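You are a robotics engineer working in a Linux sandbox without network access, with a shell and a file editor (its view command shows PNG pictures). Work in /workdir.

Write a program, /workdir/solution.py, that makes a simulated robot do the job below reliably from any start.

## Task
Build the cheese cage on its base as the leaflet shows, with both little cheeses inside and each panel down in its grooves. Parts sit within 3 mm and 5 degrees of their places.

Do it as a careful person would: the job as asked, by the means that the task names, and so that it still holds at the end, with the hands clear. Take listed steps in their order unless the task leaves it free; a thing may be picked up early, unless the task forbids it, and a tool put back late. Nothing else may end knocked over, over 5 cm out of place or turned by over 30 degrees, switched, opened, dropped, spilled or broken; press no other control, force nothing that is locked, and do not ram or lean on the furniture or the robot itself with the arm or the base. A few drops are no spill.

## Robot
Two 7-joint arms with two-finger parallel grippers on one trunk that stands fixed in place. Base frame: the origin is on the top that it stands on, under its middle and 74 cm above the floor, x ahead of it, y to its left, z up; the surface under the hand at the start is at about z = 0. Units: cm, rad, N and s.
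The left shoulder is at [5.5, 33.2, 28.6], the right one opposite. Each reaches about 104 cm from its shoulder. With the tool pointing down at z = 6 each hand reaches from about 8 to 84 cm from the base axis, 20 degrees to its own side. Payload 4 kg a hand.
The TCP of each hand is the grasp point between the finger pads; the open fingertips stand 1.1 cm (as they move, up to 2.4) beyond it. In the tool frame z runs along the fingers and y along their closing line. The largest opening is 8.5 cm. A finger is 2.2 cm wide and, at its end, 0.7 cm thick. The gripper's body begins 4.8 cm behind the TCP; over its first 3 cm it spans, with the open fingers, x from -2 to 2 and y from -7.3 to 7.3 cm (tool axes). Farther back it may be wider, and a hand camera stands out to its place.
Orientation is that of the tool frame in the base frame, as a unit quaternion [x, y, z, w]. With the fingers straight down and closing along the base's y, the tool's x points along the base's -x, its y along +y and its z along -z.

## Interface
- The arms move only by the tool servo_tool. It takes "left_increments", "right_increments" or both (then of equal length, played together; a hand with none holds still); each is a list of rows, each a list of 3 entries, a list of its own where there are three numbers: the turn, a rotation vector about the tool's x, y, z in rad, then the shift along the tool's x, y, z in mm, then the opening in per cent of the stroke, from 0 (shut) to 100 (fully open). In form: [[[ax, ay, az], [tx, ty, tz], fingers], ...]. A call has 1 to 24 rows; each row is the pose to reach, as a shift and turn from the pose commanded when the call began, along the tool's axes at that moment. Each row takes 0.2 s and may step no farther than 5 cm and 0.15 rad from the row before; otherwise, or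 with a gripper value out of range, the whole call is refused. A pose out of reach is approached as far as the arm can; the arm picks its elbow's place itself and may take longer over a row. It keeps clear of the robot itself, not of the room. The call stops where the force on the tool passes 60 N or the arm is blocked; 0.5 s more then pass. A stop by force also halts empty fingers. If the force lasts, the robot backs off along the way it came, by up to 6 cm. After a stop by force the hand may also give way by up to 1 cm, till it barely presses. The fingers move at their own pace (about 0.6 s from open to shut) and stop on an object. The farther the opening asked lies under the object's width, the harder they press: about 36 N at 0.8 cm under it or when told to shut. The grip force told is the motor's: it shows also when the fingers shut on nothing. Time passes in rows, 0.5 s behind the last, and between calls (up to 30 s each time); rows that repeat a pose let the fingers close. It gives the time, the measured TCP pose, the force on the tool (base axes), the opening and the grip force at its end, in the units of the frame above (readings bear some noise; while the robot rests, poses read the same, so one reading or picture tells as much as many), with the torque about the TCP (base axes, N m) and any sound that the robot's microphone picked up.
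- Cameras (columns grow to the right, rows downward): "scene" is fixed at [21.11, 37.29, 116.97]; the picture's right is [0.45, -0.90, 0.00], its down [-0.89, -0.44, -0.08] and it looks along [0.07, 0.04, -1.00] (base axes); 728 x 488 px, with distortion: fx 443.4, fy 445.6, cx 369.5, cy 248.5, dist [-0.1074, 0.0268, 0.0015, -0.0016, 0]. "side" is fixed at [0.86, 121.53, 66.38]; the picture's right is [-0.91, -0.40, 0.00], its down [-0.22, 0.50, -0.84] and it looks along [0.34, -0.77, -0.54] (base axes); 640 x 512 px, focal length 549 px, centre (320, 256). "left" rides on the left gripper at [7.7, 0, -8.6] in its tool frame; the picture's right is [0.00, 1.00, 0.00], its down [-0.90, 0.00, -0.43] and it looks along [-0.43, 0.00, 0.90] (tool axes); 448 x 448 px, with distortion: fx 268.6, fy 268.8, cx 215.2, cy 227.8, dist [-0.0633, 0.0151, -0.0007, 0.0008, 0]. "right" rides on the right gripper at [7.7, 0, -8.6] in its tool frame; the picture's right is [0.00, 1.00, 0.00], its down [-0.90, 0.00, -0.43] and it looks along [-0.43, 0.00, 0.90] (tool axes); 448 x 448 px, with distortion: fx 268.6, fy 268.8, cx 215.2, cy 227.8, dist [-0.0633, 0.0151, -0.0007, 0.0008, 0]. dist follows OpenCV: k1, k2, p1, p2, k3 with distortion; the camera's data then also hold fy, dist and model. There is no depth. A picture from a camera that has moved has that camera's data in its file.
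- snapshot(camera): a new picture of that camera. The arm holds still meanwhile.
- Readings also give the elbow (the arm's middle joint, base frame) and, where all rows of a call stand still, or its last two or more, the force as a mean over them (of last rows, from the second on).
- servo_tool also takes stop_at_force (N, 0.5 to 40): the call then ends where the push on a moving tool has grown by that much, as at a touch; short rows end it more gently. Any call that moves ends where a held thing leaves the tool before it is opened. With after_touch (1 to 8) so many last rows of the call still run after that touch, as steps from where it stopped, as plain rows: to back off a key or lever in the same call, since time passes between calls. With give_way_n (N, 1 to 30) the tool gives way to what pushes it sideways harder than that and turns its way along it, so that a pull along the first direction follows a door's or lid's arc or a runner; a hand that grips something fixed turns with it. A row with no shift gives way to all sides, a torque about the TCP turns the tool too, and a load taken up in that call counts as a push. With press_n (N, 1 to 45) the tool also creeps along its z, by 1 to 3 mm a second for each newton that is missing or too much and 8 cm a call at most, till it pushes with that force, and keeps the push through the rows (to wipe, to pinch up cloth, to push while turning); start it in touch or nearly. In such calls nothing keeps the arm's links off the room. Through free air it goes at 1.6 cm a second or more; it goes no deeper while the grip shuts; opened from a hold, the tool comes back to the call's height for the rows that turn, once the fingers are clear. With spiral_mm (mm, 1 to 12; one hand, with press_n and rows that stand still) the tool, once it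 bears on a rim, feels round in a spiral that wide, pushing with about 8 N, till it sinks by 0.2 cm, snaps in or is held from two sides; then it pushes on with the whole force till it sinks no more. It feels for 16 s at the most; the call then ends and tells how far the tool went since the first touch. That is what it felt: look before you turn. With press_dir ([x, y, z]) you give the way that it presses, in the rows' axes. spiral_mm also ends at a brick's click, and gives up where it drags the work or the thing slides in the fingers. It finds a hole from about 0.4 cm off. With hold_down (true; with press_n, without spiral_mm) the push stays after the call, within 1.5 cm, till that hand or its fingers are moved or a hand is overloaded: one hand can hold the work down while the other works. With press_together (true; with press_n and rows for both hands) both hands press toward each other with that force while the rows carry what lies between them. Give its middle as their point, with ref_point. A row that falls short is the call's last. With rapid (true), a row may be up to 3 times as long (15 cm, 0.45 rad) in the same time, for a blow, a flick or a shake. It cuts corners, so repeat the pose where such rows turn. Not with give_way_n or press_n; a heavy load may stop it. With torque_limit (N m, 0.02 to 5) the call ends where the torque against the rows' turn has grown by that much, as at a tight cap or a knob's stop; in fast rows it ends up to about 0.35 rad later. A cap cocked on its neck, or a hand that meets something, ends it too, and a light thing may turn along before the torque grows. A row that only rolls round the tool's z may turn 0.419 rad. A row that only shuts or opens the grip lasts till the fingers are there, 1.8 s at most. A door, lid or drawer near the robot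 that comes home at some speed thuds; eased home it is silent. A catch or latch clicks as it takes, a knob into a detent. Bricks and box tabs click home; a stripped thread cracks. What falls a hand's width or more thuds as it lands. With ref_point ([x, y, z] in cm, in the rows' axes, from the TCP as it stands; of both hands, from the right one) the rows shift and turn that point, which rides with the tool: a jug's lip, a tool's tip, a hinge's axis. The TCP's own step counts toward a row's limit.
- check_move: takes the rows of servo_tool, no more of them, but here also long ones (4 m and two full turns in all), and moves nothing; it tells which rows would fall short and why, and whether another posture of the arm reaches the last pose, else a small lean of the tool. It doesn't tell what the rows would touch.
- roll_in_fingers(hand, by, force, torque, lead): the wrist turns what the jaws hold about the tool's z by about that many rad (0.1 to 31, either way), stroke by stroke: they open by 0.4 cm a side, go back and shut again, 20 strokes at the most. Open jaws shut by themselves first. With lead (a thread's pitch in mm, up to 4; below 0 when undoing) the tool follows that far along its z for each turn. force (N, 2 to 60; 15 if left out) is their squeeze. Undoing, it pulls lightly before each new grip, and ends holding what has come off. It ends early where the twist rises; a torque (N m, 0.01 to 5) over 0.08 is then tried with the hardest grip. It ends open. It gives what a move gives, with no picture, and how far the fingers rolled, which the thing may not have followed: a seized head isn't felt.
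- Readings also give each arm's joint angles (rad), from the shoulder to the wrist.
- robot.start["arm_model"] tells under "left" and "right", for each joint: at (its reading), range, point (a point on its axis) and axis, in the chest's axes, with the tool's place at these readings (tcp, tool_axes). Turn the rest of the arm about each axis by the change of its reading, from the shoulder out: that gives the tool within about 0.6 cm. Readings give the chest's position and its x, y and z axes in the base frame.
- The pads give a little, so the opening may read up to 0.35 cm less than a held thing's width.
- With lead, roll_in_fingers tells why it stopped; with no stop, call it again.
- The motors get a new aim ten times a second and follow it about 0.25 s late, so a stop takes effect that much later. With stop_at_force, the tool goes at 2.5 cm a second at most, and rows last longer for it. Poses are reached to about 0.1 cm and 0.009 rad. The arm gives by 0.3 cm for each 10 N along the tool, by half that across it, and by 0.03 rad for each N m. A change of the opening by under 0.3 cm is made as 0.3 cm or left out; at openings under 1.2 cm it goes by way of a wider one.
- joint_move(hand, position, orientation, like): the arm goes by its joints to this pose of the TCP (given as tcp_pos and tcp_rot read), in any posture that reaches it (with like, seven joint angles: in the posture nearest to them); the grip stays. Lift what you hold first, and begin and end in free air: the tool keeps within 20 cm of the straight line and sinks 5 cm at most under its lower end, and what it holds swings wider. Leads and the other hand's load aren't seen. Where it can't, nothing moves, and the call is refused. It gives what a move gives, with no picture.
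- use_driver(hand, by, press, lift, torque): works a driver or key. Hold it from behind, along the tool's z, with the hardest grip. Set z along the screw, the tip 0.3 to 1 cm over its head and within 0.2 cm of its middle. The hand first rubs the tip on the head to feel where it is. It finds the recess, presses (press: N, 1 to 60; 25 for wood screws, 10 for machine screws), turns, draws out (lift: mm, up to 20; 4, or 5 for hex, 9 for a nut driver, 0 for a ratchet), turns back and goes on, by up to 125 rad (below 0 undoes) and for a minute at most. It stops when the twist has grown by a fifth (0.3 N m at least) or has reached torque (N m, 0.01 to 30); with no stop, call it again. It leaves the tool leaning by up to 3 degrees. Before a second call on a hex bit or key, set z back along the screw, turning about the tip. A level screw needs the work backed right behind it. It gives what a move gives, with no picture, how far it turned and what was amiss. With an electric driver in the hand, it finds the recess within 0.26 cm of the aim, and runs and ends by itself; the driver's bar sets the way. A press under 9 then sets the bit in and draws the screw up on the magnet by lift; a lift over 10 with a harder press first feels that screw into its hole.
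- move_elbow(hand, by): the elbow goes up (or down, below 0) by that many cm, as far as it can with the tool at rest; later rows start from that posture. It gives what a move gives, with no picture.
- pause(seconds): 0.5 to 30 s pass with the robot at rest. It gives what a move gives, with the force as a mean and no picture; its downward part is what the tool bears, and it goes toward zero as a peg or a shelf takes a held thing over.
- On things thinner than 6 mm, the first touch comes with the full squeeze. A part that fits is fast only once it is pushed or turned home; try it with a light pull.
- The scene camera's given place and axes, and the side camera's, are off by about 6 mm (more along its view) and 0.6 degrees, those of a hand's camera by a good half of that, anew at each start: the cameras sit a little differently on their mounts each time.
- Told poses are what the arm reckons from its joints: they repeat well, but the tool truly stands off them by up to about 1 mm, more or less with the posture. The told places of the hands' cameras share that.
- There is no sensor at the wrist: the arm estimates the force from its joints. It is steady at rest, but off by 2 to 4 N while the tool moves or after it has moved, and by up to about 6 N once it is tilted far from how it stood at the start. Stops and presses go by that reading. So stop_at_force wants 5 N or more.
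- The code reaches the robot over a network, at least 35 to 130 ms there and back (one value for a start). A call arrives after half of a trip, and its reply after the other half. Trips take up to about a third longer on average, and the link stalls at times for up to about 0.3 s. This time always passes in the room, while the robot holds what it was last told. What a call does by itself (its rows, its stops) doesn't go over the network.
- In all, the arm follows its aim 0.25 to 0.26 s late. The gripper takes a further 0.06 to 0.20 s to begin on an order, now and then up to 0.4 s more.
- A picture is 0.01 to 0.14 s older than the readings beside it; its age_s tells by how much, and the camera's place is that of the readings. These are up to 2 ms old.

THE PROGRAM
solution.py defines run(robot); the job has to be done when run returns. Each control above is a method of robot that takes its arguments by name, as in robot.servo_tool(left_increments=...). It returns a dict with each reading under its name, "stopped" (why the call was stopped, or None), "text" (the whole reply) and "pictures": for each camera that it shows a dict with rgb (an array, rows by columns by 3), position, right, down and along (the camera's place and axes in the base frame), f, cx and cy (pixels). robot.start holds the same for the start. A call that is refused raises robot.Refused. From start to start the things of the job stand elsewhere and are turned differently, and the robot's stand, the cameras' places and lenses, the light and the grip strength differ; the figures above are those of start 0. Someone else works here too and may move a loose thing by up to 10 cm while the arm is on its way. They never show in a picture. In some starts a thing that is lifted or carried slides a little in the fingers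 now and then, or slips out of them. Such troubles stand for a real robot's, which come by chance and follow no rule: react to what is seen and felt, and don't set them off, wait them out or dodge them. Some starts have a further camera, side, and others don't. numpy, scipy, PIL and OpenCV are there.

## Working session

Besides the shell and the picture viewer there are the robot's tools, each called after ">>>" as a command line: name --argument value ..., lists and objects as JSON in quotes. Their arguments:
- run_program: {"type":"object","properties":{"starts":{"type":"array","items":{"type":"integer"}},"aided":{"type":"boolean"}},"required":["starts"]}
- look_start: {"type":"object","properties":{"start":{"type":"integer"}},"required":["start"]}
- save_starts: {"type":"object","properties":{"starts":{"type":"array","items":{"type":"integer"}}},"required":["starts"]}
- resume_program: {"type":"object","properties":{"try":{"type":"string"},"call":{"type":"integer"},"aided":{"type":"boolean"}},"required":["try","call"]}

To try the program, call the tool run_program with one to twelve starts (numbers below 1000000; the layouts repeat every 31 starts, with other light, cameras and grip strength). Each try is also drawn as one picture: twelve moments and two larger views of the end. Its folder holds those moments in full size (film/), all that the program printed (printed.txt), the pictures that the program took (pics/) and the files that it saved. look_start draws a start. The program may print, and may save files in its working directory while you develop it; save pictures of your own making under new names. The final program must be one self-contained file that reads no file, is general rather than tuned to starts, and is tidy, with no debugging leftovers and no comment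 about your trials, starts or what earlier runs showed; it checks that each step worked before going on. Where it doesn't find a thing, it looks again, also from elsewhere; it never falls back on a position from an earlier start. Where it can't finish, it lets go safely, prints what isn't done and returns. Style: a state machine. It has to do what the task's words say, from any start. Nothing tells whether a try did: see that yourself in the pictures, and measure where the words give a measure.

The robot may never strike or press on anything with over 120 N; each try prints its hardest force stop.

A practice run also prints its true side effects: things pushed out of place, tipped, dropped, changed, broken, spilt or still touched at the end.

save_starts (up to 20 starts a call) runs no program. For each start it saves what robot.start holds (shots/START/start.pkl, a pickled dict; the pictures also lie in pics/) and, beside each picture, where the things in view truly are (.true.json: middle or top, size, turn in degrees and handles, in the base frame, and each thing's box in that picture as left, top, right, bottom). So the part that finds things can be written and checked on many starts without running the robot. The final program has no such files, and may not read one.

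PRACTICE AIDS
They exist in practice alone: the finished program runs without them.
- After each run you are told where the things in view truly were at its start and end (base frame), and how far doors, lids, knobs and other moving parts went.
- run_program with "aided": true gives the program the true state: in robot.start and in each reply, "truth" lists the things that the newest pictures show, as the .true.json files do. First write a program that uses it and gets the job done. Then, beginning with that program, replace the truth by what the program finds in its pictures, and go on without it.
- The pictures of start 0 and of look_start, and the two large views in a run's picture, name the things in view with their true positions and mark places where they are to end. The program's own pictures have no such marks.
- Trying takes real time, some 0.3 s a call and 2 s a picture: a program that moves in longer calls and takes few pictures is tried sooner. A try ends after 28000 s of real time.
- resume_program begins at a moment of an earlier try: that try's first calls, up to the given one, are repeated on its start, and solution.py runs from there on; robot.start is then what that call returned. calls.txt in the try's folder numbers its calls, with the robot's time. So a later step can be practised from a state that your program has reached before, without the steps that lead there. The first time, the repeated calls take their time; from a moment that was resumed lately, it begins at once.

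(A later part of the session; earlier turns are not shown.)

>>> run_program --starts '[151,152,153,154,155,157,159,160]' --aided true

```text
start 151: the program ran to its end; ended at 1908 s after 1262 calls; force stops 0; side effects: none; picture: runs/027_start151/film.png
truly, at the start (base frame, cm): cheese cage base middle [25.7, 30.6, 1.6], turned -19.0 degrees; grooved post middle [15.1, 64.2, 6.6], turned -67.0 degrees; grooved post middle [17.5, 58.7, 6.6], turned -67.0 degrees; grooved post middle [19.8, 53.2, 6.6], turned -67.0 degrees; grooved post middle [22.1, 47.6, 6.6], turned -67.0 degrees; draining block middle [38.2, 54.0, 0.9], turned -76.0 degrees; little cheese middle [11.9, -9.0, 1.1], turned 113.0 degrees; little cheese middle [33.2, -16.7, 1.9], turned 0.0 degrees; long gauze panel middle [24.4, 2.0, 5.6], turned -4.0 degrees; long gauze panel middle [24.7, 6.4, 5.6], turned -4.0 degrees; short gauze panel middle [25.0, 10.8, 5.6], turned -4.0 degrees; short gauze panel middle [25.3, 15.2, 5.6], turned -4.0 degrees; cage roof middle [61.9, 57.9, 2.7], turned -14.0 degrees; panel holder middle [24.8, 8.6, 1.1], turned -4.0 degrees; leaflet middle [59.6, 16.0, 13.3], turned -76.0 degrees; small beech board middle [32.1, -12.9, 0.4], turned -100.0 degrees
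truly, at the end (base frame, cm): cheese cage base middle [25.7, 30.6, 1.6], turned -19.0 degrees; grooved post middle [31.0, 23.1, 6.8], turned 71.0 degrees; grooved post middle [34.6, 33.5, 6.8], turned 71.0 degrees; grooved post middle [20.4, 38.2, 6.8], turned -109.0 degrees; grooved post middle [16.9, 27.9, 6.8], turned -19.0 degrees; draining block middle [25.7, 30.7, 3.5], turned 161.0 degrees; little cheese middle [28.4, 29.7, 4.9], turned 170.0 degrees; little cheese middle [22.9, 31.7, 4.9], turned 11.0 degrees; long gauze panel middle [27.6, 35.9, 7.6], turned -18.0 degrees; long gauze panel middle [24.0, 25.5, 7.6], turned -19.0 degrees; short gauze panel middle [25.1, 10.9, 5.6], turned -3.0 degrees; short gauze panel middle [25.1, 15.3, 5.6], turned -2.0 degrees; cage roof middle [61.9, 57.9, 2.7], turned -14.0 degrees
placed 9 misses 56 cpu 213 | !! call 165 joint_move the held thing left the tool (injected) | carry: the left arm the held thing left the tool (injected) | DROPPED post | ?? call 170 grooved post [32.1, 58.2, 1.3] -175.0 90 err [10.03 10.54 -5.24] | !! call 258 joint_move the held thing left the tool (injected) | carry: the left arm the held thing left the tool (injected) | DROPPED post | ?? call 264 grooved post [32.6, 44.8, 5.9] -175.0 0 err [10.51 -2.94 -0.64] | !! call 346 joint_move the held thing left the tool (inject

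start 152: the program ran to its end; ended at 1834 s after 890 calls; force stops 0; side effects: none; picture: runs/027_start152/film.png
truly, at the start (base frame, cm): cheese cage base middle [20.0, 61.3, 1.6], turned -12.0 degrees; grooved post middle [1.8, 95.5, 6.6], turned -64.0 degrees; grooved post middle [4.4, 90.1, 6.6], turned -64.0 degrees; grooved post middle [7.1, 84.7, 6.6], turned -64.0 degrees; grooved post middle [9.8, 79.3, 6.6], turned -64.0 degrees; draining block middle [21.8, 78.8, 0.9], turned -91.0 degrees; little cheese middle [24.9, 22.0, 1.1], turned 78.0 degrees; little cheese middle [8.4, 10.1, 1.1], turned -96.0 degrees; long gauze panel middle [22.1, 32.0, 5.6], turned 8.0 degrees; long gauze panel middle [21.5, 36.4, 5.6], turned 8.0 degrees; short gauze panel middle [21.0, 40.7, 5.6], turned 8.0 degrees; short gauze panel middle [20.4, 45.1, 5.6], turned 8.0 degrees; cage roof middle [43.8, 84.1, 2.7], turned -105.0 degrees; leaflet middle [54.9, -4.0, 13.3], turned -90.0 degrees; oak stave middle [21.3, 0.7, 5.2], turned -90.0 degrees; steel hoop middle [33.5, -4.5, 1.0], turned -90.0 degrees
truly, at the end (base frame, cm): cheese cage base middle [20.1, 61.3, 1.6], turned -12.0 degrees; grooved post middle [28.5, 65.1, 6.8], turned 168.0 degrees; grooved post middle [11.5, 57.5, 6.8], turned -11.0 degrees; grooved post middle [13.9, 68.2, 6.8], turned -102.0 degrees; grooved post middle [10.4, 87.1, 3.6], turned 26.0 degrees; draining block middle [20.0, 61.3, 3.5], turned 168.0 degrees; little cheese middle [23.0, 60.6, 4.9], turned 65.0 degrees; little cheese middle [17.2, 62.0, 4.9], turned 28.0 degrees; long gauze panel middle [22.1, 32.0, 5.6], turned 8.0 degrees; long gauze panel middle [21.5, 36.4, 5.6], turned 8.0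 degrees; short gauze panel middle [21.0, 40.7, 5.6], turned 8.0 degrees; short gauze panel middle [20.4, 45.1, 5.6], turned 8.0 degrees; cage roof middle [43.8, 84.1, 2.7], turned -105.0 degrees
placed 5 misses 0 cpu 307 | !! call 156 joint_move the held thing left the tool (injected) | carry: the left arm the held thing left the tool (injected) | DROPPED post | ?? call 161 grooved post [18.6, 79.3, 1.3] -4.0 90 err [ 8.8  -0.02 -5.24] | !! call 242 joint_move the held thing left the tool (injected) | carry: the left arm the held thing left the tool (injected) | DROPPED post | ?? call 248 grooved post [10.4, 87.1, 3.6] 26.0 114 err [ 5.97 -2.98 -2.94] | inspect: the post is not where it was | inspect: the post is

start 153: the program ran to its end; ended at 1161 s after 570 calls; force stops 0; side effects: none; picture: runs/027_start153/film.png
truly, at the start (base frame, cm): cheese cage base middle [32.9, 30.5, 1.6], turned 177.0 degrees; grooved post middle [28.3, 64.3, 6.6], turned -91.0 degrees; grooved post middle [28.2, 58.3, 6.6], turned -91.0 degrees; grooved post middle [28.0, 52.3, 6.6], turned -91.0 degrees; grooved post middle [27.9, 46.3, 6.6], turned -91.0 degrees; draining block middle [16.3, 46.3, 0.9], turned -95.0 degrees; little cheese middle [15.6, -9.1, 1.6], turned -88.0 degrees; little cheese middle [15.3, 17.6, 1.1], turned -102.0 degrees; long gauze panel middle [31.9, 3.6, 5.6], turned -6.0 degrees; long gauze panel middle [32.4, 8.0, 5.6], turned -6.0 degrees; short gauze panel middle [32.9, 12.3, 5.6], turned -6.0 degrees; short gauze panel middle [33.4, 16.7, 5.6], turned -6.0 degrees; cage roof middle [45.7, 58.8, 2.7], turned -70.0 degrees; post holder middle [28.1, 55.3, 1.2], turned -91.0 degrees; panel holder middle [32.6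, 10.1, 1.1], turned -6.0 degrees; small beech board middle [15.6, -1.1, 0.4], turned -123.0 degrees
truly, at the end (base frame, cm): cheese cage base middle [33.0, 30.5, 1.6], turned 177.0 degrees; grooved post middle [40.8, 35.6, 6.8], turned 177.0 degrees; grooved post middle [30.7, 41.0, 3.1], turned -38.0 degrees; grooved post middle [40.2, 24.7, 6.8], turned 87.0 degrees; grooved post middle [38.9, 47.4, 1.3], turned 35.0 degrees; draining block middle [33.1, 30.6, 3.5], turned 177.0 degrees; little cheese middle [30.2, 30.6, 4.9], turned -87.0 degrees; little cheese middle [35.9, 30.3, 4.9], turned -49.0 degrees; long gauze panel middle [31.9, 3.6, 5.6], turned -6.0 degrees; long gauze panel middle [32.4, 8.0, 5.6], turned -6.0 degrees; short gauze panel middle [32.9, 12.3, 5.6], turned -6.0 degrees; short gauze panel middle [33.4, 16.7, 5.6], turned -6.0 degrees; cage roof middle [45.7, 58.8, 2.7], turned -70.0 degrees
placed 5 misses 1 cpu 219 | !! call 59 servo_tool stopped in row 4 (left hand): the held thing left the tool; the comman | back_off: the draining block has left the fingers | DROPPED draining block | ?? call 100 draining block [33.1, 30.6, 3.5] 177.0 0 err [-0.41  1.01 -2.3 ] | !! call 183 joint_move the held thing left the tool (injected) | carry: the left arm the held thing left the tool (injected) | DROPPED post | ?? call 189 grooved post [37.1, 56.0, 2.3] -160.0 81 err [ 9.03  3.72 -4.24] | !! call 262 joint_move the h

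start 154: the program ran to its end; ended at 967 s after 497 calls; force stops 0; side effects: none; picture: runs/027_start154/film.png
truly, at the start (base frame, cm): cheese cage base middle [43.1, -8.9, 1.6], turned -93.0 degrees; grooved post middle [12.0, -18.8, 6.6], turned 16.0 degrees; grooved post middle [17.8, -17.2, 6.6], turned 16.0 degrees; grooved post middle [23.5, -15.5, 6.6], turned 16.0 degrees; grooved post middle [29.3, -13.9, 6.6], turned 16.0 degrees; draining block middle [16.5, -2.9, 0.9], turned 2.0 degrees; little cheese middle [82.2, 3.5, 1.7], turned -54.0 degrees; little cheese middle [94.7, -15.7, 1.1], turned -112.0 degrees; long gauze panel middle [70.4, -7.8, 5.6], turned 93.0 degrees; long gauze panel middle [66.0, -8.1, 5.6], turned 93.0 degrees; short gauze panel middle [61.6, -8.3, 5.6], turned 93.0 degrees; short gauze panel middle [57.2, -8.6, 5.6], turned 93.0 degrees; cage roof middle [22.0, 14.5, 2.7], turned 27.0 degrees; leaflet middle [64.6, 20.9, 13.3], turned -3.0 degrees; panel holder middle [63.8, -8.2, 1.1], turned 93.0 degrees; post holder middle [20.6, -16.4, 1.2], turned 16.0 degrees
truly, at the end (base frame, cm): cheese cage base middle [43.1, -8.9, 1.6], turned -93.0 degrees; grooved post middle [38.0, -1.2, 6.8], turned -93.0 degrees; grooved post middle [48.1, -16.7, 6.8], turned 87.0 degrees; grooved post middle [49.0, -1.8, 6.8], turned 177.0 degrees; grooved post middle [37.2, -16.1, 6.8], turned -3.0 degrees; draining block middle [43.1, -8.9, 3.5], turned -93.0 degrees; little cheese middle [43.0, -11.8, 4.9], turned -47.0 degrees; little cheese middle [43.2, -6.1, 4.9], turned -10.0 degrees; long gauze panel middle [54.4, -7.8, 4.2], turned 89.0 degrees; long gauze panel middle [48.6, -9.2, 7.6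], turned 87.0 degrees; short gauze panel middle [61.6, -8.3, 5.6], turned 93.0 degrees; short gauze panel middle [57.7, -8.5, 5.5], turned 93.0 degrees; cage roof middle [22.0, 14.5, 2.7], turned 27.0 degrees; leaflet middle [15.0, 58.1, 13.3], turned 180.0 degrees
placed 8 misses 0 cpu 109 | ?? call 49 draining block [25.4, -3.9, 0.9] 2.0 0 err [ 8.87 -0.94  0.01] | grasp: the draining block is not where it was | !! call 300 joint_move the held thing left the tool (injected) | carry: the left arm the held thing left the tool (injected) | DROPPED panel | ?? call 306 long gauze panel [64.7, -7.5, 7.2] 93.0 0 err [-5.69  0.37  1.6 ] | !! call 431 joint_move the held thing left the tool (injected) | carry: the right arm the held thing left the tool (injected) | DROPPED panel | ?? call 4

start 155: the program ran to its end; ended at 1397 s after 724 calls; force stops 0; side effects: none; picture: runs/027_start155/film.png
truly, at the start (base frame, cm): cheese cage base middle [27.1, 42.6, 1.6], turned -176.0 degrees; grooved post middle [18.4, 73.5, 6.6], turned -84.0 degrees; grooved post middle [19.1, 67.6, 6.6], turned -84.0 degrees; grooved post middle [19.7, 61.6, 6.6], turned -84.0 degrees; grooved post middle [20.3, 55.6, 6.6], turned -84.0 degrees; draining block middle [33.0, 74.7, 0.9], turned 108.0 degrees; little cheese middle [44.1, 19.7, 1.1], turned 76.0 degrees; little cheese middle [16.6, 2.1, 1.5], turned -36.0 degrees; long gauze panel middle [25.1, 13.0, 5.6], turned -15.0 degrees; long gauze panel middle [26.3, 17.3, 5.6], turned -15.0 degrees; short gauze panel middle [27.4, 21.5, 5.6], turned -15.0 degrees; short gauze panel middle [28.6, 25.7, 5.6], turned -15.0 degrees; cage roof middle [53.9, 68.3, 2.7], turned -104.0 degrees; oak stave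 middle [31.3, -19.3, 5.2], turned -90.0 degrees; oak stave middle [26.5, -19.3, 5.2], turned -90.0 degrees; post holder middle [19.4, 64.6, 1.2], turned -84.0 degrees
truly, at the end (base frame, cm): cheese cage base middle [27.1, 42.6, 1.6], turned -176.0 degrees; grooved post middle [19.9, 36.6, 6.8], turned 4.0 degrees; grooved post middle [34.1, 48.6, 6.8], turned -177.0 degrees; grooved post middle [34.9, 37.6, 6.8], turned 94.0 degrees; grooved post middle [19.2, 47.5, 6.8], turned -86.0 degrees; draining block middle [27.0, 42.6, 3.5], turned 4.0 degrees; little cheese middle [30.0, 42.8, 4.9], turned 66.0 degrees; little cheese middle [24.1, 42.3, 4.9], turned -9.0 degrees; long gauze panel middle [27.4, 47.0, 7.9], turned -4.0 degrees; long gauze panel middle [26.3, 17.3, 5.6], turned -15.0 degrees; short gauze panel middle [27.4, 21.5, 5.6], turned -15.0 degrees; short gauze panel middle [28.6, 25.7, 5.6], turned -15.0 degrees; cage roof middle [53.9, 68.3, 2.7], turned -104.0 degrees
placed 7 misses 0 cpu 220 | !! call 248 joint_move the held thing left the tool (injected) | carry: the left arm the held thing left the tool (injected) | DROPPED panel | ?? call 254 long gauze panel [27.4, 47.0, 7.9] -4.0 5 err [ 1.14 29.78  2.3 ] | inspect: the panel is not where it was | inspect: the panel is not where it was | inspect: the panel is not where it was | inspect: the panel is not where it was | inspect: the panel is not where it was | inspect: the panel is not where it was | Not in place: long panel, long

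start 157: the program ran to its end; ended at 1039 s after 585 calls; force stops 0; side effects: none; picture: runs/027_start157/film.png
truly, at the start (base frame, cm): cheese cage base middle [44.3, -5.0, 1.6], turned -102.0 degrees; grooved post middle [11.2, -12.4, 6.6], turned -19.0 degrees; grooved post middle [16.9, -14.3, 6.6], turned -19.0 degrees; grooved post middle [22.6, -16.2, 6.6], turned -19.0 degrees; grooved post middle [28.3, -18.1, 6.6], turned -19.0 degrees; draining block middle [17.7, -1.7, 0.9], turned 14.0 degrees; little cheese middle [61.5, 8.1, 1.1], turned -14.0 degrees; little cheese middle [76.5, -20.2, 1.1], turned -14.0 degrees; long gauze panel middle [72.9, -5.7, 5.6], turned 95.0 degrees; long gauze panel middle [68.5, -6.1, 5.6], turned 95.0 degrees; short gauze panel middle [64.2, -6.5, 5.6], turned 95.0 degrees; short gauze panel middle [59.8, -6.9, 5.6], turned 95.0 degrees; cage roof middle [15.8, 13.2, 2.7], turned 1.0 degrees; leaflet middle [54.6, 25.6, 13.3], turned -9.0 degrees; post holder middle [19.7, -15.2, 1.2], turned -19.0 degrees; panel holder middle [66.3, -6.3, 1.1], turned 95.0 degrees
truly, at the end (base frame, cm): cheese cage base middle [44.3, -5.0, 1.6], turned -102.0 degrees; grooved post middle [48.2, -13.4, 6.8], turned 78.0 degrees; grooved post middle [51.2, 1.2, 6.8], turned 168.0 degrees; grooved post middle [40.5, 3.4, 6.8], turned -102.0 degrees; grooved post middle [37.4, -11.2, 6.8], turned -12.0 degrees; draining block middle [44.3, -5.0, 3.5], turned 78.0 degrees; little cheese middle [43.7, -7.8, 4.9], turned -56.0 degrees; little cheese middle [44.9, -2.2, 4.9], turned 34.0 degrees; long gauze panel middle [39.0, -3.9, 7.6], turned 78.0 degrees; long gauze panel middle [49.7, -6.1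, 7.6], turned 78.0 degrees; short gauze panel middle [42.8, -12.3, 7.6], turned -12.0 degrees; short gauze panel middle [45.8, 2.3, 7.6], turned 168.0 degrees; cage roof middle [44.2, -5.1, 14.2], turned -102.0 degrees; leaflet middle [15.0, 58.1, 13.3], turned 180.0 degrees
placed 12 misses 0 cpu 137 | !! call 337 joint_move the held thing left the tool (injected) | carry: the left arm the held thing left the tool (injected) | DROPPED panel | ?? call 344 short gauze panel [45.8, 2.3, 7.6] 168.0 0 err [-18.37   8.74   2.  ] | !! call 430 joint_move the held thing left the tool (injected) | carry: the left arm the held thing left the tool (injected) | DROPPED panel | ?? call 437 short gauze panel [70.1, -25.4, 5.0] -46.0 180 err [ 24.26 -27.66  -2.55] | The cheese cage is built.

start 159: the program ran to its end; ended at 642 s after 330 calls; force stops 0; side effects: none; picture: runs/027_start159/film.png
truly, at the start (base frame, cm): cheese cage base middle [43.4, -2.9, 1.6], turned 109.0 degrees; grooved post middle [11.2, -14.1, 6.6], turned -27.0 degrees; grooved post middle [16.5, -16.8, 6.6], turned -27.0 degrees; grooved post middle [21.9, -19.6, 6.6], turned -27.0 degrees; grooved post middle [27.2, -22.4, 6.6], turned -27.0 degrees; draining block middle [16.3, -4.9, 0.9], turned -4.0 degrees; little cheese middle [83.0, -14.1, 1.5], turned -171.0 degrees; little cheese middle [83.3, 4.7, 1.1], turned 0.0 degrees; long gauze panel middle [72.6, -5.2, 5.6], turned 91.0 degrees; long gauze panel middle [68.2, -5.3, 5.6], turned 91.0 degrees; short gauze panel middle [63.8, -5.4, 5.6], turned 91.0 degrees; short gauze panel middle [59.4, -5.5, 5.6], turned 91.0 degrees; cage roof middle [15.1, 14.8, 2.7], turned 9.0 degrees; leaflet middle [58.4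, 24.1, 13.3], turned 8.0 degrees; panel holder middle [66.0, -5.4, 1.1], turned 91.0 degrees; post holder middle [19.2, -18.2, 1.2], turned -27.0 degrees
truly, at the end (base frame, cm): cheese cage base middle [43.4, -2.9, 1.6], turned 109.0 degrees; grooved post middle [11.2, -14.1, 6.6], turned -27.0 degrees; grooved post middle [16.5, -16.8, 6.6], turned -27.0 degrees; grooved post middle [21.9, -19.6, 6.6], turned -27.0 degrees; grooved post middle [27.2, -22.4, 6.6], turned -27.0 degrees; draining block middle [43.4, -3.0, 3.5], turned -71.0 degrees; little cheese middle [66.0, -4.2, 4.4], turned -52.0 degrees; little cheese middle [44.4, -5.6, 4.9], turned 4.0 degrees; long gauze panel middle [72.6, -5.2, 5.6], turned 91.0 degrees; long gauze panel middle [68.7, -5.3, 5.5], turned 91.0 degrees; short gauze panel middle [63.3, -5.4, 5.5], turned 91.0 degrees; short gauze panel middle [59.4, -5.5, 5.6], turned 91.0 degrees; cage roof middle [15.1, 14.8, 2.7], turned 9.0 degrees; leaflet middle [15.0, 58.1, 13.3], turned 180.0 degrees
placed 2 misses 1 cpu 86 | !! call 55 joint_move the held thing left the tool (injected) | carry: the left arm the held thing left the tool (injected) | DROPPED draining block | ?? call 96 draining block [41.4, -3.8, 3.9] -65.0 7 err [ 1.28 -2.24 -4.1 ] | grasp: the draining block is not where it was | !! call 224 joint_move the held thing left the tool (injected) | carry: the right arm the held thing left the tool (injected) | DROPPED cheese | ?? call 231 little cheese [66.0, -4.2, 4.4] -52.0 135 err [-17.26  -8.82   3.3

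start 160: the program ran to its end; ended at 1110 s after 553 calls; force stops 0; side effects: none; picture: runs/027_start160/film.png
truly, at the start (base frame, cm): cheese cage base middle [34.9, 1.2, 1.6], turned -180.0 degrees; grooved post middle [16.2, -13.6, 6.6], turned -30.0 degrees; grooved post middle [21.4, -16.6, 6.6], turned -30.0 degrees; grooved post middle [26.6, -19.6, 6.6], turned -30.0 degrees; grooved post middle [31.8, -22.6, 6.6], turned -30.0 degrees; draining block middle [44.0, -19.0, 0.9], turned -177.0 degrees; little cheese middle [70.2, -0.4, 1.1], turned 92.0 degrees; little cheese middle [93.2, 0.0, 1.5], turned -60.0 degrees; long gauze panel middle [69.2, -23.5, 5.6], turned 60.0 degrees; long gauze panel middle [65.4, -21.3, 5.6], turned 60.0 degrees; short gauze panel middle [61.5, -19.1, 5.6], turned 60.0 degrees; short gauze panel middle [57.7, -16.9, 5.6], turned 60.0 degrees; cage roof middle [11.2, 17.6, 2.7], turned -4.0 degrees; leaflet middle [54.7, 22.9, 13.3], turned -2.0 degrees; panel holder middle [63.4, -20.2, 1.1], turned 60.0 degrees; post holder middle [24.0, -18.1, 1.2], turned -30.0 degrees
truly, at the end (base frame, cm): cheese cage base middle [34.9, 1.2, 1.6], turned -180.0 degrees; grooved post middle [15.1, -13.1, 6.8], turned -30.0 degrees; grooved post middle [21.7, -15.1, 6.0], turned -28.0 degrees; grooved post middle [26.7, -19.7, 6.6], turned -32.0 degrees; grooved post middle [31.8, -22.6, 6.6], turned -30.0 degrees; draining block middle [34.8, 1.2, 3.5], turned -180.0 degrees; little cheese middle [37.8, 1.3, 4.9], turned 104.0 degrees; little cheese middle [32.0, 1.2, 4.9], turned -55.0 degrees; long gauze panel middle [69.2, -23.5, 5.6], turned 60.0 degrees; long gauze panel middle [65.4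, -21.3, 5.6], turned 60.0 degrees; short gauze panel middle [61.5, -19.1, 5.6], turned 60.0 degrees; short gauze panel middle [57.7, -16.9, 5.6], turned 60.0 degrees; cage roof middle [11.2, 17.6, 2.7], turned -4.0 degrees; leaflet middle [15.0, 58.1, 13.3], turned 180.0 degrees
placed 3 misses 0 cpu 161 | !! call 86 joint_move the held thing left the tool (injected) | carry: the right arm the held thing left the tool (injected) | DROPPED cheese | ?? call 93 little cheese [64.5, 3.7, 1.1] 89.0 0 err [-28.83   3.68   0.05] | !! call 186 joint_move the held thing left the tool (injected) | carry: the right arm the held thing left the tool (injected) | DROPPED cheese | ?? call 193 little cheese [59.5, 0.5, 1.1] -55.0 0 err [21.7  -0.85 -3.8 ] | !! call 277 joint_move the held thing left the tool (inj
```

```bash
cd /workdir/w; ls; wc -l src/*.py; cat mk.py; cat lg.sh; cat ed.py; ls ../runs | tail -20
```

```text
__pycache__
a.png
b.png
bake.py
cases.py
cc.py
col.py
dev.py
dims.py
e1.py
ed.py
exp1.py
exp2.py
exp3.py
exp4.py
exp5.py
exp6.py
exp_common.py
expc.py
fing.pkl
fing2.pkl
fing3.pkl
kin.py
lg.sh
lib0.py
m0.png
m1.png
m2.png
m3.png
m4.png
mem.txt
mk.py
mkexp.py
mkx.py
mont.py
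o1.txt
o2.txt
rect.py
show.py
src
src_v1
src_v2
t1.py
t10.py
t11.py
t12.py
t13.py
t14.py
t15.py
t16.py
t17.py
t18.py
t19.py
t2.py
t20.py
t21.py
t22.py
t23.py
t24.py
t25.py
t26.py
t27.py
t28.py
t29.py
t3.py
t30.py
t31.py
t32.py
t4.py
t5.py
t6.py
t7.py
t8.py
t9.py
tr.py
undef.py
vs.py
  212 src/10_geometry.py
   11 src/15_log.py
   75 src/20_shapes.py
  157 src/30_arm.py
  270 src/40_vision.py
  356 src/50_finding.py
  265 src/60_hand.py
  667 src/70_job.py
 2013 total
from dev import *
open('/workdir/solution.py','w').write(source()+open('exp4.py').read()+'\n'+'\n'.join(sys.argv[1:])+'\n')
#!/bin/bash
# lg.sh RUN FROM_CALL TO_CALL
awk -v a=${2:-0} -v b=${3:-9999} '/^\[/{c=$NF} c>=a && c<=b && !/options/ {sub(/^ +/," "); sub(/ call /," "); printf "%s%s", (substr($0,1,1)=="[" && $0 !~ /^\[(release|verify|lift|grasp|insert)/) ? "\n" : " ", substr($0,1,150)} END{print ""}' /workdir/runs/$1/log.txt
def sub(f,a,b):
    f=[p for p in __import__('glob').glob('/workdir/w/src/'+f+'*')][0]
    s=open(f).read(); assert s.count(a)==1,(f,s.count(a),a); open(f,'w').write(s.replace(a,b))
def cut(f,start,end,new):
    """replace from start up to (not including) end"""
    f=[p for p in __import__('glob').glob('/workdir/w/src/'+f+'*')][0]
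    s=open(f).read(); assert s.count(start)==1,(f,s.count(start),start); i=s.index(start); j=s.index(end,i+1) if end else len(s); open(f,'w').write(s[:i]+new+s[j:])
025_start145
025_start146
025_start148
025_start149
026_start151
026_start152
026_start153
026_start154
026_start155
026_start156
026_start157
026_start158
027_start151
027_start152
027_start153
027_start154
027_start155
027_start157
027_start159
027_start160
```

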